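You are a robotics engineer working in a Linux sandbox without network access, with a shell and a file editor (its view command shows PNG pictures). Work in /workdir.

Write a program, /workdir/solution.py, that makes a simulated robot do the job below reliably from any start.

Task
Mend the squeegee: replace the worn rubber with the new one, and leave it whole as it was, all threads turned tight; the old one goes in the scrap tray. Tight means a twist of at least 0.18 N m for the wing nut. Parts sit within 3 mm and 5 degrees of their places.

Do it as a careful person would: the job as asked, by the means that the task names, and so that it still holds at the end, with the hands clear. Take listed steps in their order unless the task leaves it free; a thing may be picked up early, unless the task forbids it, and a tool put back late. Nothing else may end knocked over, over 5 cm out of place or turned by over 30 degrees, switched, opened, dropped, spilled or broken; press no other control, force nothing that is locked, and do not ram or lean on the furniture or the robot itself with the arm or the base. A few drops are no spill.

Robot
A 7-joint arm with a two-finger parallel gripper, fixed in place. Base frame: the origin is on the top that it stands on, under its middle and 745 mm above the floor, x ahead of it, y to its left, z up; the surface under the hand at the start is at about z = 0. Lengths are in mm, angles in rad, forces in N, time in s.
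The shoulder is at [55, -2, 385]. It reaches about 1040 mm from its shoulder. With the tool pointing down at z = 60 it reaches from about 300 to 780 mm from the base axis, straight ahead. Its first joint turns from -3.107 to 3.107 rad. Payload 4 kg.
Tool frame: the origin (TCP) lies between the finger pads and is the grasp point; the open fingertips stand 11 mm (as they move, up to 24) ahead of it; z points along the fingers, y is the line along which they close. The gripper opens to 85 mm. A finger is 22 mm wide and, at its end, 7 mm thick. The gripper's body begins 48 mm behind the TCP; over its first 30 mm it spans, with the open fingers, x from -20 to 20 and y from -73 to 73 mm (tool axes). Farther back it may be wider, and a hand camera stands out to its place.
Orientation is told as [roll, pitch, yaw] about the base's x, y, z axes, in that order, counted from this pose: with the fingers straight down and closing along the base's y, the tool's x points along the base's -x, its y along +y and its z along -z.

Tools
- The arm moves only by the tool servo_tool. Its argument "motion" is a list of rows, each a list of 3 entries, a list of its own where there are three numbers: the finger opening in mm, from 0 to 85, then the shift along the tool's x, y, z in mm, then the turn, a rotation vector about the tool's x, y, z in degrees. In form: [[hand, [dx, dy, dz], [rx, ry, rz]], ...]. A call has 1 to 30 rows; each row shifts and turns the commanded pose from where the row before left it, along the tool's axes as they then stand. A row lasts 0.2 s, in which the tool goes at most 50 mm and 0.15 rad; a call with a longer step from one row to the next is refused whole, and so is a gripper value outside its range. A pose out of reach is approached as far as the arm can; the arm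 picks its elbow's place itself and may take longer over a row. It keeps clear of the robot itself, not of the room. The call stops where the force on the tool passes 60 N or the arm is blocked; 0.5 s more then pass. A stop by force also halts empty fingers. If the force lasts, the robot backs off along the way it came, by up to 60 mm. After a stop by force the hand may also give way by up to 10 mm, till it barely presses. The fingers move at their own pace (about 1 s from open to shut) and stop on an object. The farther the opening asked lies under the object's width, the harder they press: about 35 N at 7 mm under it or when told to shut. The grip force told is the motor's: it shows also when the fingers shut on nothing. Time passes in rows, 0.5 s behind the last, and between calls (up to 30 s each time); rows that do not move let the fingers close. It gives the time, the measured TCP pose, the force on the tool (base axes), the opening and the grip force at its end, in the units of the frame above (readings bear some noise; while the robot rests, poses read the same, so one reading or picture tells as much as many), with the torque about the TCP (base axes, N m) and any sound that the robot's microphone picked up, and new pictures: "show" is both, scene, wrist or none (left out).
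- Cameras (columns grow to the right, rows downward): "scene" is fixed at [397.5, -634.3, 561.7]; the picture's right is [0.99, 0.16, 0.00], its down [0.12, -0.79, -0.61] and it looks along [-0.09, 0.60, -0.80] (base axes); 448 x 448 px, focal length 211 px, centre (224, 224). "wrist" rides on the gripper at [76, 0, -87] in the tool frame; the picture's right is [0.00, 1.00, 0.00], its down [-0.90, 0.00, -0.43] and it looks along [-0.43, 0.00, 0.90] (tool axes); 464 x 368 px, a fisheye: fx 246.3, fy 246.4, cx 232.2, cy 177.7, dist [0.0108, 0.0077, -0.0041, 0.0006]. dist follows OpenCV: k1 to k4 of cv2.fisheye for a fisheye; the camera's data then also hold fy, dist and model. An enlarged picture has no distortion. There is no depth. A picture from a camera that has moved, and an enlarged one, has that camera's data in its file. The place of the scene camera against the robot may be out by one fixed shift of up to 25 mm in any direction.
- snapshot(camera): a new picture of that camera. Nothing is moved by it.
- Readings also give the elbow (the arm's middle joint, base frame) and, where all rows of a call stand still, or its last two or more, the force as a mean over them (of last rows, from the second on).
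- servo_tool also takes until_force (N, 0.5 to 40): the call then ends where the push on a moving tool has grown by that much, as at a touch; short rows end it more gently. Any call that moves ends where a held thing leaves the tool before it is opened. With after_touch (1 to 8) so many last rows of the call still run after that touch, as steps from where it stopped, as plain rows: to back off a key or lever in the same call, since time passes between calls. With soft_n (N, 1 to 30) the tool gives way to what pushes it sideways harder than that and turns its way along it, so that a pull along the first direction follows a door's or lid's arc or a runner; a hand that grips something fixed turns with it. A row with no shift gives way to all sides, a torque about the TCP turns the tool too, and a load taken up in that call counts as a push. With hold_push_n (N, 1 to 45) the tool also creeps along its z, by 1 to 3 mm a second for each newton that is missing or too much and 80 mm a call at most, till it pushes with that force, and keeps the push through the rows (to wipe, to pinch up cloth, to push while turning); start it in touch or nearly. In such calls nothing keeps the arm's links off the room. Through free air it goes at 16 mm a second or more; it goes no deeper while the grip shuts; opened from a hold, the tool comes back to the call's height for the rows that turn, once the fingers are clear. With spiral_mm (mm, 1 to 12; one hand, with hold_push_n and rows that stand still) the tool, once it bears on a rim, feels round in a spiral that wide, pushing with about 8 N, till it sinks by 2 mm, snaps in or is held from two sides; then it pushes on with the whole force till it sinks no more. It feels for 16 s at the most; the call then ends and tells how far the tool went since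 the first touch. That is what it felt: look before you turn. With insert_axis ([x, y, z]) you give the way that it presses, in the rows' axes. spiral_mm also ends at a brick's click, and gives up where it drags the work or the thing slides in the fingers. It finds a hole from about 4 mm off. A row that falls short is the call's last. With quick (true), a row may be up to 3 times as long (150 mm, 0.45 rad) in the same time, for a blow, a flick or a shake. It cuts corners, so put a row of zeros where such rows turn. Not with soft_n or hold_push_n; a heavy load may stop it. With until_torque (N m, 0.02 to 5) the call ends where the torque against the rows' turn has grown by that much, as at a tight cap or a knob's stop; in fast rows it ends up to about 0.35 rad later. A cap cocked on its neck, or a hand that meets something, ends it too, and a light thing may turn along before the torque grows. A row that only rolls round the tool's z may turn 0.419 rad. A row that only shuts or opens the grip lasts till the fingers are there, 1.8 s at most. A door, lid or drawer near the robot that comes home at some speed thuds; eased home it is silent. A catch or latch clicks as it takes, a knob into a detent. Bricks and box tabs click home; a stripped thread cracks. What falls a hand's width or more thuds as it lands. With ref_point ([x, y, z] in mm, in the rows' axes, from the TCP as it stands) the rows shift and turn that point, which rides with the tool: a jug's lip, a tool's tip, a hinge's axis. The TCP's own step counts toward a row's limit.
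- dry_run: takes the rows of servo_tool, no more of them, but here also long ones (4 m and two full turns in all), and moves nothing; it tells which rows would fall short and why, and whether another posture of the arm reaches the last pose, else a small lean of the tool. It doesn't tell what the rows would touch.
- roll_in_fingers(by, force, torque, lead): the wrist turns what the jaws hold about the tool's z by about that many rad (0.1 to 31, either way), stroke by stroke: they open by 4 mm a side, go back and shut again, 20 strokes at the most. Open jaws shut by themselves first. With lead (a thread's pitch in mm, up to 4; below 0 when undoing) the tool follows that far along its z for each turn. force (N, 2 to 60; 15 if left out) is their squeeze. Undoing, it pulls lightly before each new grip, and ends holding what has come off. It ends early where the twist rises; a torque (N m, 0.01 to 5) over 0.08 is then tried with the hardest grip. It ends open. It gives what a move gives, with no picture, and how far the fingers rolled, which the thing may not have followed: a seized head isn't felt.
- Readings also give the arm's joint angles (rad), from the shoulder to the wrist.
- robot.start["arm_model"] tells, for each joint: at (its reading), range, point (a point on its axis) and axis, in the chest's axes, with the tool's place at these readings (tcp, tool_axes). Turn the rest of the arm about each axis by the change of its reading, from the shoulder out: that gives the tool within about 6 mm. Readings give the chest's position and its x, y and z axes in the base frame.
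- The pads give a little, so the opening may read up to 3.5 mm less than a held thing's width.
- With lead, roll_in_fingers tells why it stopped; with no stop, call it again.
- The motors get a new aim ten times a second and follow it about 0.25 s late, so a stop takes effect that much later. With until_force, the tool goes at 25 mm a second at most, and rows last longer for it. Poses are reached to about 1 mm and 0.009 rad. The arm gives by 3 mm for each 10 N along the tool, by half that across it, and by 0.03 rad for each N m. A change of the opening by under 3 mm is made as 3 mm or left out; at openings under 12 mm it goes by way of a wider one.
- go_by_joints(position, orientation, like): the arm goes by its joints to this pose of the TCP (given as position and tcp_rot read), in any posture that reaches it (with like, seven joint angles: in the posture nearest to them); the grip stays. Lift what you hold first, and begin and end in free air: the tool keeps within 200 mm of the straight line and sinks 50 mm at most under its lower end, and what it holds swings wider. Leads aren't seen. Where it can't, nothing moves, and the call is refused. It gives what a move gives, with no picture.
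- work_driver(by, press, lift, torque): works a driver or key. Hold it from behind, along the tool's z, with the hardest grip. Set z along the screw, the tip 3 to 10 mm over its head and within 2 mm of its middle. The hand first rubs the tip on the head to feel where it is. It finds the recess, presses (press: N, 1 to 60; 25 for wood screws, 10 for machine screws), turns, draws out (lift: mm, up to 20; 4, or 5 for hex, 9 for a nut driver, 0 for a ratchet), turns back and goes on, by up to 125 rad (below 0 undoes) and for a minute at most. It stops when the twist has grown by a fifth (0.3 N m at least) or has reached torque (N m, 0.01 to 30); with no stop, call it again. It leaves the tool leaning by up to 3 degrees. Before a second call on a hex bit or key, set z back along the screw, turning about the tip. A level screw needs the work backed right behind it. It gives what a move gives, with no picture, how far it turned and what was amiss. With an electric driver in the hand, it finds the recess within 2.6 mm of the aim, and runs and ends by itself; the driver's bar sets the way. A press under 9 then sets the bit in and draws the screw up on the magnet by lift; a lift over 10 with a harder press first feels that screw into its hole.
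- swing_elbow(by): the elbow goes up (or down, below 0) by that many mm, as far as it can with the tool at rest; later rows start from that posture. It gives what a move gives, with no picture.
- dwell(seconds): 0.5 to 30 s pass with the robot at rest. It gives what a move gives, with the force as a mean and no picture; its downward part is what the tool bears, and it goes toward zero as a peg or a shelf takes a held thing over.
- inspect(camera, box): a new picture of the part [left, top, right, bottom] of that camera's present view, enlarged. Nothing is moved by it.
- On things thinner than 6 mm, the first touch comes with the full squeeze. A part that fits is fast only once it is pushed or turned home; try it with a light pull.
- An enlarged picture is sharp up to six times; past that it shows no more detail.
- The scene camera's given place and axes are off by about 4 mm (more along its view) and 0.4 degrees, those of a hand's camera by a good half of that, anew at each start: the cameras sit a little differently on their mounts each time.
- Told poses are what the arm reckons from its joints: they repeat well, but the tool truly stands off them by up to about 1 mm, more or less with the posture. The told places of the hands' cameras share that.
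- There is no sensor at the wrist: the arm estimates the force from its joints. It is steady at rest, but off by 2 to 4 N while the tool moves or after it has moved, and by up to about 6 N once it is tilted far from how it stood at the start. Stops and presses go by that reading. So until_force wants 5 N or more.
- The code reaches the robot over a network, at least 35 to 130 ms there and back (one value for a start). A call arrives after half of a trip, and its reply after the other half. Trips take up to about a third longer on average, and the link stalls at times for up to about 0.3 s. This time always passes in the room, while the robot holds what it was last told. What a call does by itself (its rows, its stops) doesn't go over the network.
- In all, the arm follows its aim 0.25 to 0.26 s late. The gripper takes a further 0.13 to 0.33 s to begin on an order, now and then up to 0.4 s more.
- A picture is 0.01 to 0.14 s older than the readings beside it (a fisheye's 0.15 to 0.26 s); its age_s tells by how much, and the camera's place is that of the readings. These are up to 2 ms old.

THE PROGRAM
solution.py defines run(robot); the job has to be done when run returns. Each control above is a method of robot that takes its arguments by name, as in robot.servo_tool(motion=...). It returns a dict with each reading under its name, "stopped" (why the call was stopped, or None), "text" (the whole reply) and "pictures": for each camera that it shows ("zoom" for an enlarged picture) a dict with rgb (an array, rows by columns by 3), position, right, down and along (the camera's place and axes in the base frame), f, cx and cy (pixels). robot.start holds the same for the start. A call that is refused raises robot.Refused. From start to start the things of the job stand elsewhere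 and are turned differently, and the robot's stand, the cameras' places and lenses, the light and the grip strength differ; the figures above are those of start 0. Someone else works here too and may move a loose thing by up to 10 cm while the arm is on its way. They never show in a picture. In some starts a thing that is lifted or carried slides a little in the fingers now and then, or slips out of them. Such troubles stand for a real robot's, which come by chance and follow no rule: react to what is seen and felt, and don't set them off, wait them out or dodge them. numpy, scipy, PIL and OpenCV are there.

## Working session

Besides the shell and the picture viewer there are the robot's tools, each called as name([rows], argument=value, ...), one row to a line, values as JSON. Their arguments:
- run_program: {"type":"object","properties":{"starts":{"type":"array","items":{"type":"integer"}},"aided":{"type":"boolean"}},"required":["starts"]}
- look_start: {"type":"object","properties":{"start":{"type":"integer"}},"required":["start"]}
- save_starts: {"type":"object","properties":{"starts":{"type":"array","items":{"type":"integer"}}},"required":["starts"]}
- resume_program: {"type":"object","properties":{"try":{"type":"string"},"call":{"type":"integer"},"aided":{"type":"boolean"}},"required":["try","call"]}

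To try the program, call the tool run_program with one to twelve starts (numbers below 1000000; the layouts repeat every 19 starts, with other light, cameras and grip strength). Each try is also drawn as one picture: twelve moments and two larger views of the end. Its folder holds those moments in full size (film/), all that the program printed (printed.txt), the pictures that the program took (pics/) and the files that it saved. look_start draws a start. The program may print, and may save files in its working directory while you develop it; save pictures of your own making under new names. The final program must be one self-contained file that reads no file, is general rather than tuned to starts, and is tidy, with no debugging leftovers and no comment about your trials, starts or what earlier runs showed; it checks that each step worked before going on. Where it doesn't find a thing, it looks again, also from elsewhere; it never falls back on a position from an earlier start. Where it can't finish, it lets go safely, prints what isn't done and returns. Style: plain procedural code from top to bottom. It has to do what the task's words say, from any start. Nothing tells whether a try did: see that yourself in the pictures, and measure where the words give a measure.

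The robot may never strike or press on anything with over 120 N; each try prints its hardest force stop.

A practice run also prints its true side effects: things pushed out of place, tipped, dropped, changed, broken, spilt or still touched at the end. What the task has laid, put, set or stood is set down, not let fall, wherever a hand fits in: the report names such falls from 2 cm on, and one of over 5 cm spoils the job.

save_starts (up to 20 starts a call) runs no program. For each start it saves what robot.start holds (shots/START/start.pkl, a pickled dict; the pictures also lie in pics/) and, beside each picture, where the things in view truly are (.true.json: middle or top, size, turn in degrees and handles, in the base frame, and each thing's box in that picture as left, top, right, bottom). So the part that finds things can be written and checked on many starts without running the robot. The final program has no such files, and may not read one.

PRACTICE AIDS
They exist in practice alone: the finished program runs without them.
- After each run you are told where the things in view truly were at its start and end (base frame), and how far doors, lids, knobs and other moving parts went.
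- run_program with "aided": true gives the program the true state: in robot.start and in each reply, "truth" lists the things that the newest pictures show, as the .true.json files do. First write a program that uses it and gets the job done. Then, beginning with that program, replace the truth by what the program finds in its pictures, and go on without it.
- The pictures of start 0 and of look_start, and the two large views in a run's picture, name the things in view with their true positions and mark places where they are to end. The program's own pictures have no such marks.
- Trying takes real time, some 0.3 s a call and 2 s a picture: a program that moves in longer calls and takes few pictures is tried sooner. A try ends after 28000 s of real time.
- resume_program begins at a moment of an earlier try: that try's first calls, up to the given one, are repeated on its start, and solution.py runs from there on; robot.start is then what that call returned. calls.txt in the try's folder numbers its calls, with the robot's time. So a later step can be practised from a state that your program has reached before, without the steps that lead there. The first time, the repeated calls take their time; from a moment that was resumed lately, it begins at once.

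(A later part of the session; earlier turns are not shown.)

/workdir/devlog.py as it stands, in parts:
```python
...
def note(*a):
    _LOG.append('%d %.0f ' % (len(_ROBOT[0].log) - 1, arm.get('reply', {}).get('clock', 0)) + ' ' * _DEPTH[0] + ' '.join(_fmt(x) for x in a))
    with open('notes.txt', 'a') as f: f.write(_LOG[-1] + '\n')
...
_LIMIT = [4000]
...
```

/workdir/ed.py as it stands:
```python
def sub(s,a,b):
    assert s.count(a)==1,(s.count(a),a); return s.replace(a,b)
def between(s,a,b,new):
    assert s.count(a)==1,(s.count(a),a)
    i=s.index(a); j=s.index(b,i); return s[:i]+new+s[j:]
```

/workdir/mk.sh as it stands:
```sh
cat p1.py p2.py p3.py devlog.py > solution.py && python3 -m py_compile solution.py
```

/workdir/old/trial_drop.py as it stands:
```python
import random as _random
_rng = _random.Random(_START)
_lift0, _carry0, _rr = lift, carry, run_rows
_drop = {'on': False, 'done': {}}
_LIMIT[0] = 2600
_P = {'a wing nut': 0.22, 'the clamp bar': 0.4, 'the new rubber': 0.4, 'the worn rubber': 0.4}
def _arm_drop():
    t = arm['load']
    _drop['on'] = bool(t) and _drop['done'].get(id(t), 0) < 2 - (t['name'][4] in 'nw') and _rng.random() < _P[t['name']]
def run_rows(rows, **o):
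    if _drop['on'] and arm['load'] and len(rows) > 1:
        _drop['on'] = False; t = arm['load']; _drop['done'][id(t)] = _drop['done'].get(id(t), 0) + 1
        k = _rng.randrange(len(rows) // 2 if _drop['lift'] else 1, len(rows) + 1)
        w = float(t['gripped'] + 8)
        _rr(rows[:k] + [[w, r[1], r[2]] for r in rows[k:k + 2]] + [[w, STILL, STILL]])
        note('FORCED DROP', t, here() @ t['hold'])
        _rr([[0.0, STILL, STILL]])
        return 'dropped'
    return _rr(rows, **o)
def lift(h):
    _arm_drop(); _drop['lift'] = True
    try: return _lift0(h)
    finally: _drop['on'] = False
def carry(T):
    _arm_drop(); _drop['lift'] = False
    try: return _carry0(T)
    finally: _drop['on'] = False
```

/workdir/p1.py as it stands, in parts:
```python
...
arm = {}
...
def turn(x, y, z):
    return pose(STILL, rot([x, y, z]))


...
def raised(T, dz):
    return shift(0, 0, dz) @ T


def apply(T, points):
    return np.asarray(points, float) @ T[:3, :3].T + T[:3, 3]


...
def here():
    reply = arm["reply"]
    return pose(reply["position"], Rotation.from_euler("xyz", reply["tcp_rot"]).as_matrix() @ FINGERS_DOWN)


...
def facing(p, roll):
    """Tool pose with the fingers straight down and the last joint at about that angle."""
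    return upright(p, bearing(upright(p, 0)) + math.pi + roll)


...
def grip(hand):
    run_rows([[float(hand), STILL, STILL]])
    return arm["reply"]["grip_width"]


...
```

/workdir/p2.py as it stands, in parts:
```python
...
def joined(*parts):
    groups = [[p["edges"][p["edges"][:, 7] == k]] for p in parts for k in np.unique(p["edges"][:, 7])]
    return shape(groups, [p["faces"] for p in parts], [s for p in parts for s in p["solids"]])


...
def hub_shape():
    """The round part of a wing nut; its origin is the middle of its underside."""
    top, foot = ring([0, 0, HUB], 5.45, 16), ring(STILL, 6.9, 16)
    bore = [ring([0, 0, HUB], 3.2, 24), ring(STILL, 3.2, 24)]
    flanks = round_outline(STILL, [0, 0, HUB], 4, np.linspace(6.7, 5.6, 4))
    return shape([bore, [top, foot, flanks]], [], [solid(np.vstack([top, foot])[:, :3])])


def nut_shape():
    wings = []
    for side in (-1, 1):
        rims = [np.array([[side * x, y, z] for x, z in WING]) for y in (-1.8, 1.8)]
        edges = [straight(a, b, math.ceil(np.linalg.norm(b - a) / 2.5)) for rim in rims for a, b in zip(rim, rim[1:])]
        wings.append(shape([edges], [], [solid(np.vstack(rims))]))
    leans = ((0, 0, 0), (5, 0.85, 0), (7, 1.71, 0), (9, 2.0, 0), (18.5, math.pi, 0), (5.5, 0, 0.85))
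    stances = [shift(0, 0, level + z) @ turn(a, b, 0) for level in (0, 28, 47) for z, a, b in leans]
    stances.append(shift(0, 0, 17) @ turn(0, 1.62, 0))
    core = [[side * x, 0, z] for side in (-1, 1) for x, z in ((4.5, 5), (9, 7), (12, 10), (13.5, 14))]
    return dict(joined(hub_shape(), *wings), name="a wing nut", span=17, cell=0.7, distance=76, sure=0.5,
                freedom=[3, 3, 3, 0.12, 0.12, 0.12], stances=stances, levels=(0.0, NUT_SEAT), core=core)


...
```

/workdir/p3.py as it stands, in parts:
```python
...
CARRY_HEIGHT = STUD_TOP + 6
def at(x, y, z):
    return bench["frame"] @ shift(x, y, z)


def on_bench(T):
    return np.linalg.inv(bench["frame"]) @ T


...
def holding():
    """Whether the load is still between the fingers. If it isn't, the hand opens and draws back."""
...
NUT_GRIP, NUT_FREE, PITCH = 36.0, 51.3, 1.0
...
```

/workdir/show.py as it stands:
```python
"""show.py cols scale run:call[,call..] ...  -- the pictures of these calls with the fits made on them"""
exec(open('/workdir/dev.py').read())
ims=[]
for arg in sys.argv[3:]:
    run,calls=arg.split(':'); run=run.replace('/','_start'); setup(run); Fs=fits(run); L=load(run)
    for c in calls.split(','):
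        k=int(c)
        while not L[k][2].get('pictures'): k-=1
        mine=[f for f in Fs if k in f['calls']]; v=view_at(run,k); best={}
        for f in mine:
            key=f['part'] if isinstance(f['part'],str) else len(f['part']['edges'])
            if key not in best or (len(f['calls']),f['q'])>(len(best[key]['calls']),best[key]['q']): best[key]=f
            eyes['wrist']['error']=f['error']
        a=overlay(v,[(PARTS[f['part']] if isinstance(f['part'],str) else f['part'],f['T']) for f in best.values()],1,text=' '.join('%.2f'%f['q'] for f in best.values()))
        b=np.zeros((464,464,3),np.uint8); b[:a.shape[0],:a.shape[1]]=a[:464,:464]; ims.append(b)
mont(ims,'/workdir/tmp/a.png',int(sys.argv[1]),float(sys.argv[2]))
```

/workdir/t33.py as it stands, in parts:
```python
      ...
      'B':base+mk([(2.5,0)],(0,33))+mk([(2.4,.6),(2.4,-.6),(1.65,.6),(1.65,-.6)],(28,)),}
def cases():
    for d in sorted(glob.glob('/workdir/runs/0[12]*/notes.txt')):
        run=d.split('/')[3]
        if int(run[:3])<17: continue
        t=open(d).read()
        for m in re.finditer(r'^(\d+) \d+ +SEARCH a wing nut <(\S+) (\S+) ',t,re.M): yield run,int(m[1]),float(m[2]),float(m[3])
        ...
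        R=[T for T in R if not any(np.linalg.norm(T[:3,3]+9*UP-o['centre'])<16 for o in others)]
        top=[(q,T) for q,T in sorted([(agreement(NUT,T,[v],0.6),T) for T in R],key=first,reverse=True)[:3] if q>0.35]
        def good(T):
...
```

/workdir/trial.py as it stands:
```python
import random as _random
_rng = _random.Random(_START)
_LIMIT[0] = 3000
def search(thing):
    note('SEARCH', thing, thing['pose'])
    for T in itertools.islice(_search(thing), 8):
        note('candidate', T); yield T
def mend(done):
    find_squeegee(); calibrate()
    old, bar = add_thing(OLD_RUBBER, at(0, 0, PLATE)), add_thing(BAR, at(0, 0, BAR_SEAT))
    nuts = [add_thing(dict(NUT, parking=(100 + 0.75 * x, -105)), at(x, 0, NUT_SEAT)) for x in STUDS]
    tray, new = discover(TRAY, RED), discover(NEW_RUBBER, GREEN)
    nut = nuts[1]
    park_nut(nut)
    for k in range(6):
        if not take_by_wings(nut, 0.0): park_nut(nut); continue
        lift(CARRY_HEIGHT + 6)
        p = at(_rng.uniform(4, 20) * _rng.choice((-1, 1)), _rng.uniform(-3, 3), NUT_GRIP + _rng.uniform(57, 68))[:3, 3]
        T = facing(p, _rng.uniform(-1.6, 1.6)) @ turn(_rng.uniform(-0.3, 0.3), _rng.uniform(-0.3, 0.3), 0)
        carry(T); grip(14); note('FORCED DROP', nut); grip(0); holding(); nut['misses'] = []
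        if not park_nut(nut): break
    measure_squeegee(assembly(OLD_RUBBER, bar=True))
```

```bash
cd /workdir && cp p2.py old/p2_v23.py && python3 - <<'EOF'
from ed import *
s=open('p2.py').read()
s=between(s,'    leans = ((0, 0, 0), (5, 0.85, 0)','    core = [[side','''    nut = joined(hub_shape(), *wings)
    leans = [(0, 0), (0.85, 0), (1.71, 0), (2.0, 0), (2.5, 0), (math.pi, 0), (0, 0.85)]
    rests = [*itertools.product((0, 28, 47), leans), (0, (0, 1.62)), *((28, (a, b)) for a in (1.65, 2.4) for b in (-0.6, 0.6))]
    stances = [raised(turn(*lean, 0), level - apply(turn(*lean, 0), nut["edges"][:, :3])[:, 2].min()) for level, lean in rests]
''')
s=sub(s,'return dict(joined(hub_shape(), *wings), name="a wing nut"','return dict(nut, name="a wing nut"')
open('p2.py','w').write(s)
s=open('t33.py').read()
s=between(s,"SETS={","def cases","SETS={'new':base}\n").replace("[:3] if q","[:5] if q")
open('t33.py','w').write(s)
EOF
(timeout 570 python3 t33.py 0 > tmp/s0.txt 2>&1 &); timeout 570 python3 t33.py 1 > tmp/s1.txt 2>&1; sleep 8; cat tmp/s0.txt tmp/s1.txt | wc -l;  cat tmp/s0.txt tmp/s1.txt | grep -v ' \[1\]'
```

```text
122
17581 557 [142. -59.   6.] 98 [2] [1.7]
20572 518 [   8. -128.    5.] 114 [3] [1.8]
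26762 207 [ 33. -23.  41.] 80 [5] [1.9]
```

```bash
cd /workdir && cp trial.py old/trial_bardrop.py && cp old/trial_drop.py trial.py && cat >> trial.py <<'EOF'
_LIMIT[0] = 6500
_P.update({'a wing nut': 0.0, 'the clamp bar': 0.3, 'the new rubber': 0.3, 'the worn rubber': 0.3})
_off0, _sight0, _n = comes_off, sight_stud, {'off': _rng.randrange(3), 'on': _rng.randrange(6)}
def _drop_here():
    nut = arm['load']; x = on_bench(here())[0, 3]
    lift(CARRY_HEIGHT + 6)
    p = at(x + _rng.uniform(-6, 6), _rng.uniform(-2, 9), NUT_GRIP + _rng.uniform(58, 68))[:3, 3]
    carry(facing(p, _rng.uniform(-1.6, 1.6)) @ turn(_rng.uniform(-0.35, 0.35), _rng.uniform(-0.35, 0.35), 0))
    grip(14); note('FORCED DROP', nut); grip(0)
def comes_off():
    out = _off0(); _n['off'] -= 1
    if out and _n['off'] == -1 and holding(): _drop_here()
    return out
def sight_stud(nut, seat):
    _n['on'] -= 1
    if _n['on'] == -1: _drop_here(); return 0, here(), 0, here()
    return _sight0(nut, seat)
EOF
sh mk.sh
```

```text
(no output)
```

run_program(starts=[779,780,781,782,783,784,785,786], aided=true)

```text
start 779: the program ran to its end; ended at 1397 s after 777 calls; force stops 0; side effects: none; picture: runs/027_start779/film.png
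truly, at the start (base frame, mm): new rubber middle [48.0, -285.0, 14.0], turned -118.0 degrees; clamp bar middle [360.0, -235.0, 39.0], turned 0.0 degrees; wing nut middle [285.0, -235.0, 54.0], turned 0.0 degrees; wing nut middle [360.0, -235.0, 54.0], turned 0.0 degrees; wing nut middle [435.0, -235.0, 54.0], turned 0.0 degrees; worn rubber middle [360.0, -246.0, 29.0], turned 0.0 degrees; scrap top [680.0, -235.0, 4.0], turned 0.0 degrees; leaflet middle [380.0, 82.0, 133.0], turned 8.0 degrees; squeegee handle middle [360.0, -200.0, 34.0], turned 0.0 degrees; scrap tray middle [680.0, -235.0, 13.0], turned 0.0 degrees
truly, at the end (base frame, mm): new rubber middle [359.0, -246.0, 28.0], turned -1.0 degrees; clamp bar middle [358.0, -235.0, 39.0], turned 0.0 degrees; wing nut middle [284.0, -235.0, 54.0], turned 61.0 degrees; wing nut middle [359.0, -235.0, 54.0], turned 63.0 degrees; wing nut middle [434.0, -236.0, 54.0], turned -111.0 degrees; worn rubber middle [681.0, -233.0, 9.0], turned 0.0 degrees; scrap top [680.0, -235.0, 4.0], turned 0.0 degrees; squeegee handle middle [359.0, -200.0, 34.0], turned 0.0 degrees; leaflet middle [380.0, 82.0, 133.0], turned 8.0 degrees; scrap tray middle [680.0, -235.0, 13.0], turned 0.0 degrees; wooden rest middle [0.0, -192.0, 8.0], turned 7.0 degrees
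Lost hold of a wing nut.
A wing nut is tight at 0.40 N m.
A wing nut is tight at 0.48 N m.
A wing nut is tight at 0.40 N m.
The squeegee is mended.

start 780: the program ran to its end; ended at 1389 s after 728 calls; force stops 0; side effects: none; picture: runs/027_start780/film.png
truly, at the start (base frame, mm): new rubber middle [179.0, 306.0, 21.0], turned 1.0 degrees; clamp bar middle [460.0, 215.0, 39.0], turned 0.0 degrees; wing nut middle [385.0, 215.0, 54.0], turned 0.0 degrees; wing nut middle [460.0, 215.0, 54.0], turned 0.0 degrees; wing nut middle [535.0, 215.0, 54.0], turned 0.0 degrees; worn rubber middle [460.0, 204.0, 29.0], turned 0.0 degrees; scrap top [780.0, 215.0, 4.0], turned 0.0 degrees; squeegee handle middle [460.0, 250.0, 34.0], turned 0.0 degrees; leaflet middle [543.0, 459.0, 133.0], turned -2.0 degrees; wooden rest middle [179.0, 306.0, 8.0], turned 1.0 degrees
truly, at the end (base frame, mm): new rubber middle [459.0, 204.0, 28.0], turned 0.0 degrees; clamp bar middle [460.0, 215.0, 39.0], turned 0.0 degrees; wing nut middle [384.0, 215.0, 54.0], turned 135.0 degrees; wing nut middle [459.0, 215.0, 54.0], turned 132.0 degrees; wing nut middle [534.0, 214.0, 54.0], turned 128.0 degrees; worn rubber middle [780.0, 218.0, 9.0], turned 0.0 degrees; scrap top [780.0, 215.0, 4.0], turned 0.0 degrees; squeegee handle middle [459.0, 250.0, 34.0], turned 0.0 degrees; leaflet middle [543.0, 459.0, 133.0], turned -2.0 degrees; wooden rest middle [178.0, 306.0, 8.0], turned 1.0 degrees; scrap tray middle [780.0, 215.0, 13.0], turned 0.0 degrees
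Lost hold of a wing nut.
Lost hold of the new rubber.
Lost hold of the clamp bar.
A wing nut is tight at 0.35 N m.
A wing nut is tight at 0.36 N m.
A wing nut is tight at 0.37 N m.
The squeegee is mended.

start 781: the program ran to its end; ended at 1630 s after 896 calls; force stops 0; side effects: none; picture: runs/027_start781/film.png
truly, at the start (base frame, mm): new rubber middle [200.0, 301.0, 14.0], turned 91.0 degrees; clamp bar middle [360.0, 215.0, 39.0], turned 0.0 degrees; wing nut middle [285.0, 215.0, 54.0], turned 0.0 degrees; wing nut middle [360.0, 215.0, 54.0], turned 0.0 degrees; wing nut middle [435.0, 215.0, 54.0], turned 0.0 degrees; worn rubber middle [360.0, 204.0, 29.0], turned 0.0 degrees; scrap top [680.0, 215.0, 4.0], turned 0.0 degrees; squeegee handle middle [360.0, 250.0, 34.0], turned 0.0 degrees; leaflet middle [481.0, 485.0, 133.0], turned 6.0 degrees; scrap tray middle [680.0, 215.0, 13.0], turned 0.0 degrees
truly, at the end (base frame, mm): new rubber middle [360.0, 203.0, 28.0], turned 0.0 degrees; clamp bar middle [361.0, 214.0, 39.0], turned 0.0 degrees; wing nut middle [285.0, 215.0, 54.0], turned 143.0 degrees; wing nut middle [360.0, 215.0, 54.0], turned 138.0 degrees; wing nut middle [435.0, 214.0, 54.0], turned 128.0 degrees; worn rubber middle [683.0, 217.0, 9.0], turned 0.0 degrees; scrap top [680.0, 215.0, 4.0], turned 0.0 degrees; squeegee handle middle [361.0, 250.0, 34.0], turned 0.0 degrees; leaflet middle [481.0, 485.0, 133.0], turned 6.0 degrees; wooden rest middle [40.0, 194.0, 8.0], turned 0.0 degrees; scrap tray middle [680.0, 215.0, 13.0], turned 0.0 degrees
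Lost hold of a wing nut.
Lost hold of the clamp bar.
Lost hold of the worn rubber.
Lost hold of the new rubber.
A wing nut is tight at 0.42 N m.
Lost hold of a wing nut.
Lost hold of a wing nut.
A wing nut is tight at 0.46 N m.
A wing nut is tight at 0.44 N m.
The squeegee is mended.

start 782: the program ran to its end; ended at 4194 s after 3245 calls; force stops 0; side effects: none; picture: runs/027_start782/film.png
truly, at the start (base frame, mm): new rubber middle [318.0, -381.0, 5.0], turned -173.0 degrees; clamp bar middle [460.0, -135.0, 39.0], turned 0.0 degrees; wing nut middle [385.0, -135.0, 54.0], turned 0.0 degrees; wing nut middle [460.0, -135.0, 54.0], turned 0.0 degrees; wing nut middle [535.0, -135.0, 54.0], turned 0.0 degrees; worn rubber middle [460.0, -146.0, 29.0], turned 0.0 degrees; scrap top [780.0, -135.0, 4.0], turned 0.0 degrees; wooden rest middle [306.0, -265.0, 8.0], turned -31.0 degrees; squeegee handle middle [460.0, -100.0, 34.0], turned 0.0 degrees
truly, at the end (base frame, mm): new rubber middle [318.0, -381.0, 5.0], turned -173.0 degrees; clamp bar middle [561.0, -306.0, 6.0], turned 0.0 degrees; wing nut middle [504.0, -240.0, 9.0], turned 60.0 degrees; wing nut middle [558.0, -240.0, 9.0], turned 60.0 degrees; wing nut middle [556.0, -109.0, 30.0], turned -4.0 degrees; worn rubber middle [782.0, -133.0, 9.0], turned 0.0 degrees; scrap top [781.0, -135.0, 4.0], turned 0.0 degrees; squeegee handle middle [460.0, -99.0, 34.0], turned 0.0 degrees; scrap tray middle [781.0, -135.0, 13.0], turned 0.0 degrees; wooden rest middle [306.0, -265.0, 8.0], turned -31.0 degrees; leaflet middle [379.0, 186.0, 133.0], turned -3.0 degrees
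Lost hold of a wing nut.
Stopped, because a wing nut can't be found or reached. Not done: fit the new rubber, fit the clamp bar, screw the wing nuts tight, check the squeegee.

start 783: the program ran to its end; ended at 1721 s after 953 calls; force stops 0; side effects: none; picture: runs/027_start783/film.png
truly, at the start (base frame, mm): new rubber middle [215.0, 236.0, 14.0], turned 80.0 degrees; clamp bar middle [460.0, 215.0, 39.0], turned 0.0 degrees; wing nut middle [385.0, 215.0, 54.0], turned 0.0 degrees; wing nut middle [460.0, 215.0, 54.0], turned 0.0 degrees; worn rubber middle [460.0, 204.0, 29.0], turned 0.0 degrees; scrap top [780.0, 215.0, 4.0], turned 0.0 degrees; leaflet middle [451.0, 559.0, 133.0], turned 2.0 degrees; squeegee handle middle [460.0, 250.0, 34.0], turned 0.0 degrees
truly, at the end (base frame, mm): new rubber middle [461.0, 205.0, 28.0], turned 0.0 degrees; clamp bar middle [461.0, 216.0, 39.0], turned 0.0 degrees; wing nut middle [385.0, 216.0, 54.0], turned 137.0 degrees; wing nut middle [460.0, 215.0, 54.0], turned 137.0 degrees; wing nut middle [535.0, 215.0, 54.0], turned -49.0 degrees; worn rubber middle [779.0, 233.0, 9.0], turned -5.0 degrees; scrap top [779.0, 222.0, 4.0], turned -3.0 degrees; squeegee handle middle [460.0, 251.0, 34.0], turned 0.0 degrees; leaflet middle [451.0, 559.0, 133.0], turned 2.0 degrees; scrap tray middle [779.0, 222.0, 13.0], turned -3.0 degrees; wooden rest middle [89.0, 181.0, 8.0], turned -7.0 degrees
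Lost hold of a wing nut.
Lost hold of the clamp bar.
Lost hold of the worn rubber.
Lost hold of the worn rubber.
Missed the worn rubber.
Lost hold of the new rubber.
Lost hold of the clamp bar.
A wing nut is tight at 0.37 N m.
A wing nut is tight at 0.44 N m.
A wing nut is tight at 0.34 N m.
The squeegee is mended.

start 784: the program ran to its end; ended at 1541 s after 778 calls; force stops 0; side effects: none; picture: runs/027_start784/film.png
truly, at the start (base frame, mm): new rubber middle [294.0, 277.0, 14.0], turned -81.0 degrees; clamp bar middle [460.0, 215.0, 39.0], turned 0.0 degrees; wing nut middle [385.0, 215.0, 54.0], turned 0.0 degrees; wing nut middle [535.0, 215.0, 54.0], turned 0.0 degrees; worn rubber middle [460.0, 204.0, 29.0], turned 0.0 degrees; scrap top [780.0, 215.0, 4.0], turned 0.0 degrees; wooden rest middle [140.0, 194.0, 8.0], turned 0.0 degrees; squeegee handle middle [460.0, 250.0, 34.0], turned 0.0 degrees; leaflet middle [546.0, 528.0, 133.0], turned 5.0 degrees
truly, at the end (base frame, mm): new rubber middle [460.0, 204.0, 28.0], turned 0.0 degrees; clamp bar middle [460.0, 215.0, 39.0], turned 0.0 degrees; wing nut middle [385.0, 215.0, 54.0], turned 128.0 degrees; wing nut middle [460.0, 215.0, 54.0], turned -61.0 degrees; wing nut middle [535.0, 214.0, 54.0], turned 124.0 degrees; worn rubber middle [782.0, 218.0, 9.0], turned 0.0 degrees; scrap top [781.0, 215.0, 4.0], turned 0.0 degrees; squeegee handle middle [460.0, 250.0, 34.0], turned 0.0 degrees; leaflet middle [546.0, 528.0, 133.0], turned 5.0 degrees; scrap tray middle [781.0, 215.0, 13.0], turned 0.0 degrees; wooden rest middle [140.0, 194.0, 8.0], turned 0.0 degrees
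Lost hold of a wing nut.
Lost hold of a wing nut.
A wing nut is tight at 0.34 N m.
A wing nut is tight at 0.45 N m.
A wing nut is tight at 0.39 N m.
The squeegee is mended.

start 785: the program ran to its end; ended at 2379 s after 1584 calls; force stops 0; side effects: none; picture: runs/027_start785/film.png
truly, at the start (base frame, mm): new rubber middle [105.0, 243.0, 21.0], turned 4.0 degrees; clamp bar middle [460.0, 215.0, 39.0], turned 0.0 degrees; wing nut middle [385.0, 215.0, 54.0], turned 0.0 degrees; wing nut middle [460.0, 215.0, 54.0], turned 0.0 degrees; wing nut middle [535.0, 215.0, 54.0], turned 0.0 degrees; worn rubber middle [460.0, 204.0, 29.0], turned 0.0 degrees; scrap top [780.0, 215.0, 4.0], turned 0.0 degrees; squeegee handle middle [460.0, 250.0, 34.0], turned 0.0 degrees; leaflet middle [417.0, 443.0, 133.0], turned 7.0 degrees; wooden rest middle [105.0, 243.0, 8.0], turned 4.0 degrees
truly, at the end (base frame, mm): new rubber middle [356.0, 119.0, 5.0], turned 0.0 degrees; clamp bar middle [558.0, 43.0, 6.0], turned 0.0 degrees; wing nut middle [402.0, 240.0, 30.0], turned 0.0 degrees; wing nut middle [559.0, 111.0, 9.0], turned 90.0 degrees; wing nut middle [616.0, 110.0, 9.0], turned -30.0 degrees; worn rubber middle [782.0, 219.0, 9.0], turned 0.0 degrees; scrap top [781.0, 215.0, 4.0], turned 0.0 degrees; leaflet middle [417.0, 443.0, 133.0], turned 7.0 degrees; squeegee handle middle [461.0, 251.0, 34.0], turned 0.0 degrees; wooden rest middle [105.0, 243.0, 8.0], turned 4.0 degrees
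Lost hold of a wing nut.
Lost hold of the clamp bar.
Lost hold of the clamp bar.
Lost hold of a wing nut.
Missed a wing nut.
Missed a wing nut.
Missed a wing nut.
Missed a wing nut.
Missed a wing nut.
Missed a wing nut.
Missed a wing nut.
Missed a wing nut.
Missed a wing nut.
Missed a wing nut.
Missed a wing nut.
Missed a wing nut.
Missed a wing nut.
Missed a wing nut.
Missed a wing nut.
Missed a wing nut.
Missed a wing nut.
Missed a wing nut.
Missed a wing nut.
Missed a wing nut.
Missed a wing nut.
Missed a wing nut.
Missed a wing nut.
Missed a wing nut.
Missed a wing nut.
Missed a wing nut.
Missed a wing nut.
Missed a wing nut.
Missed a wing nut.
Missed a wing nut.
Missed a wing nut.
Missed a wing nut.
Missed a wing nut.
Missed a wing nut.
Missed a wing nut.
Stopped, because a wing nut can't be found or reached. Not done: fit the new rubber, fit the clamp bar, screw the wing nuts tight, check the squeegee.

start 786: the program ran to its end; ended at 4392 s after 2991 calls; force stops 0; side effects: none; picture: runs/027_start786/film.png
truly, at the start (base frame, mm): new rubber middle [243.0, -351.0, 5.0], turned 165.0 degrees; clamp bar middle [460.0, -235.0, 39.0], turned 0.0 degrees; wing nut middle [385.0, -235.0, 54.0], turned 0.0 degrees; wing nut middle [460.0, -235.0, 54.0], turned 0.0 degrees; wing nut middle [535.0, -235.0, 54.0], turned 0.0 degrees; worn rubber middle [460.0, -246.0, 29.0], turned 0.0 degrees; scrap top [780.0, -235.0, 4.0], turned 0.0 degrees; leaflet middle [454.0, 69.0, 133.0], turned -13.0 degrees; squeegee handle middle [460.0, -200.0, 34.0], turned 0.0 degrees
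truly, at the end (base frame, mm): new rubber middle [461.0, -246.0, 28.0], turned 0.0 degrees; clamp bar middle [461.0, -236.0, 39.0], turned 0.0 degrees; wing nut middle [385.0, -235.0, 54.0], turned -110.0 degrees; wing nut middle [460.0, -235.0, 54.0], turned -100.0 degrees; wing nut middle [535.0, -236.0, 54.0], turned 73.0 degrees; worn rubber middle [781.0, -232.0, 9.0], turned 0.0 degrees; scrap top [781.0, -235.0, 4.0], turned 0.0 degrees; squeegee handle middle [460.0, -200.0, 34.0], turned 0.0 degrees; leaflet middle [454.0, 69.0, 133.0], turned -13.0 degrees; scrap tray middle [781.0, -235.0, 13.0], turned 0.0 degrees; wooden rest middle [140.0, -256.0, 8.0], turned 0.0 degrees
Lost hold of a wing nut.
Missed a wing nut.
Missed a wing nut.
Missed a wing nut.
Lost hold of the clamp bar.
Missed a wing nut.
Missed a wing nut.
Missed a wing nut.
Missed a wing nut.
Missed a wing nut.
Missed a wing nut.
Lost hold of the worn rubber.
Missed the worn rubber.
Lost hold of the new rubber.
Lost hold of a wing nut.
A wing nut is tight at 0.43 N m.
A wing nut is tight at 0.41 N m.
A wing nut is tight at 0.41 N m.
The squeegee is mended.
```

```bash
cd /workdir; echo "== 785"; grep -E "FORCED|take a wing|> transfer|park_nut =|STOP|study a wing" runs/027_start785/notes.txt | tail -14 | cut -c1-210; echo "== 782"; grep -E "FORCED|> transfer|park_nut =|SEARCH" runs/027_start782/notes.txt | cut -c1-150; grep "study a wing" runs/027_start782/notes.txt | awk '{q=substr($7,2)+0; if(q>0.43) print}' | cut -c1-140 | tail -22
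```

```text
== 785
1495 2247   take a wing nut = False ([-10.52, 4.88, 12.58] lean 0.93 roll -2.37 p [371.5, 330.7, 86.7] F [-2.2, -0.8, -1.1] Tz -0.24 w 48.6 j [1.2, 0.9, 0.5, 1.8, -0.7, 0.6, -1.7])
1501 2254  study a wing nut = (0.55 <-86.6 111.4 24.8 y132.9 t53.3>) err [-29.0, 94.7, 0.4] yaw -47 tilt 98
1510 2267  study a wing nut = (0.54 <-86.9 112.1 24.0 y131.9 t53.6>) err [-29.2, 95.4, -0.6] yaw -48 tilt 98
1517 2280   take a wing nut = False ([-9.68, 5.15, 9.03] lean 0.93 roll -2.38 p [372.6, 327.9, 83.5] F [-1.7, 0.6, -1.7] Tz -0.15 w 48.6 j [1.2, 0.9, 0.6, 1.9, -0.8, 0.6, -1.7])
1523 2286  study a wing nut = (0.55 <-85.9 111.2 25.5 y133.5 t53.7>) err [-28.4, 94.5, 0.9] yaw -46 tilt 98
1532 2299  study a wing nut = (0.54 <-86.7 111.0 25.0 y131.2 t53.2>) err [-29.2, 94.3, 0.6] yaw -49 tilt 98
1539 2312   take a wing nut = False ([-10.01, 5.23, 13.46] lean 0.93 roll -2.39 p [371.5, 331.0, 87.2] F [-1.3, 0.1, -1.2] Tz -0.22 w 48.3 j [1.2, 0.9, 0.6, 1.8, -0.8, 0.7, -1.7])
1545 2318  study a wing nut = (0.56 <-86.7 111.3 24.9 y133.0 t53.9>) err [-29.2, 94.7, 0.3] yaw -47 tilt 98
1554 2331  study a wing nut = (0.57 <-87.2 111.7 24.3 y130.9 t53.8>) err [-29.4, 95.1, -0.3] yaw -49 tilt 98
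1561 2344   take a wing nut = False ([-9.9, 5.3, 9.14] lean 0.94 roll -2.37 p [372.5, 328.1, 84.2] F [-1.8, -0.8, -1.4] Tz -0.21 w 48.0 j [1.2, 0.9, 0.6, 1.9, -0.8, 0.6, -1.7])
1567 2351  study a wing nut = (0.57 <-86.0 110.9 25.6 y132.3 t53.8>) err [-28.4, 94.2, 1.1] yaw -47 tilt 98
1576 2364  study a wing nut = (0.55 <-86.5 111.3 25.1 y134.9 t53.7>) err [-29.0, 94.6, 0.5] yaw -45 tilt 98
1583 2376   take a wing nut = False ([-9.52, 5.56, 14.36] lean 0.93 roll -2.39 p [372.5, 331.4, 87.3] F [-1.2, -1.3, -1.6] Tz -0.1 w 48.6 j [1.2, 0.9, 0.6, 1.8, -0.8, 0.7, -1.7])
1583 2376 park_nut = False
== 782
125 228 park_nut = True
203 398 park_nut = True
271 562   FORCED DROP a wing nut
292 582  SEARCH a wing nut <90.2 8.4 33.0 y109.4 t0.0>
766 1121  SEARCH a wing nut <-73.9 -154.1 12.9 y142.6 t51.7>
1534 2038  SEARCH a wing nut <-73.9 -154.1 12.9 y142.6 t51.7>
2256 2959 park_nut = False
2259 2966 > transfer the clamp bar (<102.0 -171.0 0.0 y-0.0 t0.0>)
2306 3024  SEARCH a wing nut <-73.9 -154.1 12.9 y142.6 t51.7>
3023 3892 park_nut = False
3029 3900 > transfer the worn rubber (<320.3 -8.9 4.0 y179.9 t0.0> <320.3 13.1 4.0 y-0.1 t0.0>)
3244 4190 park_nut = False
```

```bash
cd /workdir && echo "== 786"; grep -E "FORCED|take a wing|> transfer|park_nut =|SEARCH" runs/027_start786/notes.txt | cut -c1-120 | head -40; echo; grep -B3 "take a wing nut = False" runs/027_start786/notes.txt | grep -E "study|STOP" | cut -c1-170 | head -16
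```

```text
== 786
73 99   take a wing nut = True ([-0.25, -0.19, 35.5] lean 0.01 roll 0.63 p [386.2, -234.7, 80.4] F [-1.2, -0.4, 0.6] Tz 
130 236 park_nut = True
150 262   take a wing nut = True ([0.33, 0.88, 35.4] lean 0.0 roll 0.54 p [461.7, -234.2, 80.7] F [0.3, -2.3, 0.5] Tz -0
198 396   FORCED DROP a wing nut
219 418  SEARCH a wing nut <29.3 5.8 33.0 y81.1 t0.0>
705 942  SEARCH a wing nut <-100.6 -119.4 9.7 y139.0 t62.4>
733 981   take a wing nut = False ([-22.25, 0.04, 25.26] lean 1.11 roll -2.38 p [347.0, -365.2, 83.9] F [3.4, -2.0, -3.4
755 1019   take a wing nut = False ([-18.11, -0.29, 30.76] lean 1.0 roll -2.34 p [338.9, -362.3, 83.4] F [2.0, -1.0, 0.6
777 1057   take a wing nut = False ([-21.24, 0.08, 24.08] lean 1.0 roll -2.34 p [343.3, -364.9, 81.5] F [0.5, 0.1, -0.9]
783 1066  SEARCH a wing nut <-102.1 -116.3 8.8 y132.6 t62.2>
1536 1942 park_nut = False
1556 1974   take a wing nut = True ([0.27, -0.0, 36.4] lean 0.0 roll 0.47 p [536.8, -234.0, 81.3] F [1.3, -2.1, 0.3] Tz 
1614 2123 park_nut = True
1617 2130 > transfer the clamp bar (<96.0 -174.0 0.0 y-0.0 t0.0>)
1633 2153   FORCED DROP the clamp bar <85.6 -156.8 59.3 y-0.2 t0.2>
1648 2169  SEARCH a wing nut <-102.1 -116.3 8.8 y132.6 t62.2>
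1685 2222   take a wing nut = False ([-23.75, 0.93, 19.11] lean 1.1 roll -2.37 p [353.7, -368.1, 83.0] F [-0.7, 0.3, -0.
1707 2260   take a wing nut = False ([-19.64, 0.51, 29.02] lean 1.1 roll -2.34 p [341.9, -362.9, 83.6] F [-1.0, -2.2, -2
1729 2300   take a wing nut = False ([-24.98, -0.03, 18.83] lean 1.1 roll -2.39 p [353.3, -365.5, 82.9] F [1.0, -0.9, -0
1751 2338   take a wing nut = False ([-21.72, 0.24, 25.42] lean 1.1 roll -2.36 p [347.2, -365.6, 83.7] F [0.7, -0.9, 0.1
1773 2377   take a wing nut = False ([-24.56, 0.23, 19.18] lean 1.09 roll -2.37 p [353.1, -366.4, 82.9] F [0.6, -0.4, -2
1795 2416   take a wing nut = False ([-18.06, 1.23, 30.65] lean 1.0 roll -2.34 p [339.0, -363.4, 82.8] F [-0.1, -0.5, -1
1801 2426  SEARCH a wing nut <-100.8 -118.9 8.8 y139.4 t61.6>
2104 2775 park_nut = False
2110 2784 > transfer the worn rubber (<320.3 11.1 4.0 y0.3 t0.0> <320.4 -10.9 4.0 y-179.7 t0.0>)
2126 2810   FORCED DROP the worn rubber <40.5 1.5 58.3 y0.3 t0.1>
2147 2833 SEARCH the worn rubber <40.5 1.3 33.0 y0.3 t0.0>
2162 2854 > transfer the worn rubber (<320.6 11.7 4.0 y-0.1 t0.0> <320.5 -10.3 4.0 y179.9 t0.0>)
2202 2918 > transfer the worn rubber (<320.7 -10.4 4.0 y179.9 t0.0> <320.7 11.6 4.0 y-0.1 t0.0>)
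2263 3009   take a wing nut = True ([-1.2, 17.15, -1.84] lean 1.72 roll -1.09 p [481.0, -221.7, 56.2] F [0.7, -4.2, 12.0
2292 3059  SEARCH a wing nut <51.0 -219.0 0.0 y-77.9 t0.0>
2315 3099   take a wing nut = True ([3.63, 19.93, 11.92] lean 1.21 roll -1.24 p [512.3, -456.4, 25.4] F [1.2, -1.1, 0.5]
2332 3131 park_nut = True
2338 3144 > transfer the new rubber (<0.0 0.0 24.0 y-0.0 t0.0>)
2354 3175   FORCED DROP the new rubber <-133.9 -85.0 58.2 y-127.0 t0.3>
2369 3195 > transfer the new rubber (<0.0 -0.0 24.0 y-0.0 t0.0>)
2404 3253 > transfer the clamp bar (<0.0 0.0 33.0 y-0.0 t0.0>)
2439 3301  park_nut = True
2444 3309   take a wing nut = True ([0.01, 0.21, 36.6] lean 0.01 roll 1.18 p [508.2, -338.5, 36.4] F [-1.0, -0.5, -1.1] 
2449 3319   FORCED DROP a wing nut

726 965  study a wing nut = (0.53 <-100.6 -119.4 9.4 y139.4 t62.0>) err [-154.2, -14.7, 4.7] yaw -70 tilt 0
739 990  study a wing nut = (0.54 <-100.6 -119.2 9.2 y139.6 t61.7>) err [-154.2, -14.7, 4.6] yaw -70 tilt 0
748 1004  study a wing nut = (0.55 <-100.8 -119.4 8.9 y139.7 t61.6>) err [-154.4, -14.7, 4.3] yaw -70 tilt 0
761 1028  study a wing nut = (0.51 <-101.1 -117.9 8.0 y132.9 t61.5>) err [-154.6, -13.2, 3.4] yaw -77 tilt 0
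770 1041  study a wing nut = (0.52 <-102.1 -116.2 6.2 y132.6 t62.2>) err [-155.8, -11.7, 1.5] yaw -77 tilt 0
1669 2193  study a wing nut = (0.55 <-100.7 -119.5 9.3 y139.1 t61.9>) err [-154.3, -14.7, 4.6] yaw -71 tilt 0
1678 2206  study a wing nut = (0.52 <-100.7 -119.4 9.3 y139.4 t61.9>) err [-154.3, -14.8, 4.7] yaw -70 tilt 0
1691 2231  study a wing nut = (0.5 <-101.1 -118.7 8.3 y138.1 t62.0>) err [-154.7, -14.0, 3.7] yaw -72 tilt 0
1700 2244  study a wing nut = (0.5 <-101.3 -116.1 7.5 y136.2 t62.7>) err [-155.0, -11.6, 2.8] yaw -73 tilt 0
1713 2270  study a wing nut = (0.55 <-100.6 -119.1 9.1 y140.5 t62.0>) err [-154.3, -14.4, 4.4] yaw -69 tilt 0
1722 2285  study a wing nut = (0.56 <-101.1 -118.9 8.5 y139.8 t61.9>) err [-154.8, -14.2, 3.9] yaw -70 tilt 0
1735 2310  study a wing nut = (0.52 <-101.1 -118.0 8.4 y132.7 t61.6>) err [-154.7, -13.3, 3.8] yaw -77 tilt 0
1744 2323  study a wing nut = (0.56 <-100.5 -119.5 9.9 y139.3 t62.2>) err [-154.2, -14.9, 5.2] yaw -70 tilt 0
1757 2347  study a wing nut = (0.53 <-100.6 -119.4 9.3 y139.4 t61.6>) err [-154.2, -14.8, 4.7] yaw -70 tilt 0
1766 2362  study a wing nut = (0.56 <-100.9 -118.9 8.6 y139.7 t62.3>) err [-154.6, -14.3, 3.9] yaw -70 tilt 0
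1779 2387  study a wing nut = (0.56 <-100.7 -119.4 9.3 y140.0 t61.5>) err [-154.2, -14.7, 4.7] yaw -70 tilt 0
```

```bash
cd /workdir && cat > t34.py <<'EOF'
import glob,re,numpy as np
T=[];F=[];U=[]
for d in sorted(glob.glob('/workdir/runs/0[12]*/notes.txt')):
    run=d.split('/')[3]
    if int(run[:3])<15: continue
    for m in re.finditer(r'^(\d+) \d+ +study a wing nut = \((\S+) <(\S+) (\S+) (\S+) y\S+ t(\S+)>\) (?:err \[(\S+), (\S+), (\S+)\] yaw (\S+) tilt (\S+))?',open(d).read(),re.M):
        q=float(m[2]); item=(q,run[1:3]+run[-3:],int(m[1]),[round(float(x)) for x in m.groups()[2:6]],m[11])
        if m[7] is None: U.append(item); continue
        e=np.linalg.norm([float(x) for x in m.groups()[6:9]]); t=abs(float(m[6])-float(m[11] if m[11]!='None' else 0))
        (T if e<6 and t<15 else F).append(item+(round(e),))
bins=np.arange(0.4,0.95,0.04)
print(bins.round(2)); print('true',np.histogram([t[0] for t in T],bins)[0]); print('false',np.histogram([t[0] for t in F],bins)[0]); print('unaided',np.histogram([t[0] for t in U],bins)[0])
print('low true'); [print(t) for t in sorted(T)[:14]]
print('high false'); seen=set()
for t in sorted(F,reverse=True):
    k=(t[1],t[3][0]//15,t[3][1]//15)
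    if k not in seen and t[0]>0.5: seen.add(k); print(t)
print('unaided low'); [print(t) for t in sorted(U) if 0.45<t[0]<0.66]
EOF
python3 t34.py; python3 show.py 3 0.9 027/785:1501,1498 027/786:726,723 027/782:3041,3038; sed -n '/^3029/,$p' runs/027_start782/notes.txt | grep -E "study a wing|pick_up" | head -5 | cut -c1-140
```

```text
[0.4  0.44 0.48 0.52 0.56 0.6  0.64 0.68 0.72 0.76 0.8  0.84 0.88 0.92]
true [  0   0   0   0   1   2   9  46 141 481 590  92   7]
false [30 25 24 55 45 16  2  2  3  0  6  0  0]
unaided [  1   1   0   0   0   0   0   0   8 116 228   3   0]
low true
(0.59, '25763', 1276, [8, 31, 42, 95], '97', 2)
(0.6, '25763', 1267, [8, 31, 41, 96], '97', 1)
(0.62, '27786', 2095, [18, 15, 32, 98], '98', 1)
(0.65, '27786', 2020, [18, 15, 32, 99], '98', 2)
(0.65, '27786', 2074, [18, 15, 32, 99], '98', 2)
(0.66, '27786', 2080, [18, 14, 32, 99], '98', 2)
(0.67, '26762', 388, [4, -16, 38, 97], '98', 4)
(0.67, '26762', 467, [101, -162, 0, 0], '0', 2)
(0.67, '27782', 2969, [96, 16, 32, 98], '97', 1)
(0.67, '27786', 2029, [18, 15, 32, 99], '98', 1)
(0.67, '27786', 2065, [18, 15, 32, 99], '98', 1)
(0.67, '27786', 2104, [18, 15, 31, 99], '98', 1)
(0.68, '20584', 409, [59, -139, 8, 99], '98', 1)
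(0.68, '27782', 2918, [96, 17, 32, 98], '97', 1)
high false
(0.82, '25763', 1311, [146, -109, 19, 178], '0', 46)
(0.82, '17581', 777, [65, -132, 8, 96], '98', 12)
(0.75, '17581', 852, [7, -187, 0, 0], '98', 84)
(0.73, '17581', 824, [65, -138, 8, 98], '98', 21)
(0.65, '17579', 1975, [140, -298, 10, 75], '0', 189)
(0.64, '17579', 1643, [165, -298, 19, 75], '0', 196)
(0.62, '17579', 1941, [150, -299, 12, 75], '0', 192)
(0.61, '27785', 831, [-92, 108, 28, 53], '98', 98)
(0.58, '27785', 1444, [-86, 111, 25, 54], '98', 99)
(0.58, '17579', 1709, [165, -308, 20, 71], '0', 206)
(0.56, '27786', 1779, [-101, -119, 9, 62], '0', 155)
(0.56, '17579', 1073, [-125, -169, 16, 64], '0', 188)
(0.56, '17579', 1037, [-130, -164, 4, 63], '0', 192)
(0.55, '27782', 1741, [42, -110, 9, 3], '0', 11)
(0.55, '17579', 1237, [179, -135, 18, 69], '0', 79)
(0.55, '17579', 1180, [179, -136, 18, 67], '0', 79)
(0.51, '27782', 745, [-74, -154, 13, 52], '0', 133)
(0.51, '17579', 1854, [159, -308, 15, 79], '0', 204)
unaided low
3070 3961  study a wing nut = (0.82 <96.2 16.9 32.6 y175.9 t97.8>) err [0.6, -0.2, 1.4] yaw -0 tilt 97
3079 3974  study a wing nut = (0.83 <95.9 17.0 32.4 y175.9 t97.6>) err [0.2, -0.1, 1.2] yaw -0 tilt 97
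3079 3974  pick_up_nut a wing nut = False
3085 3981  study a wing nut = (0.81 <95.9 16.9 32.3 y175.9 t97.6>) err [0.2, -0.2, 1.0] yaw -0 tilt 97
3094 3994  study a wing nut = (0.8 <96.1 16.8 32.6 y176.1 t97.9>) err [0.4, -0.3, 1.3] yaw -0 tilt 97
```

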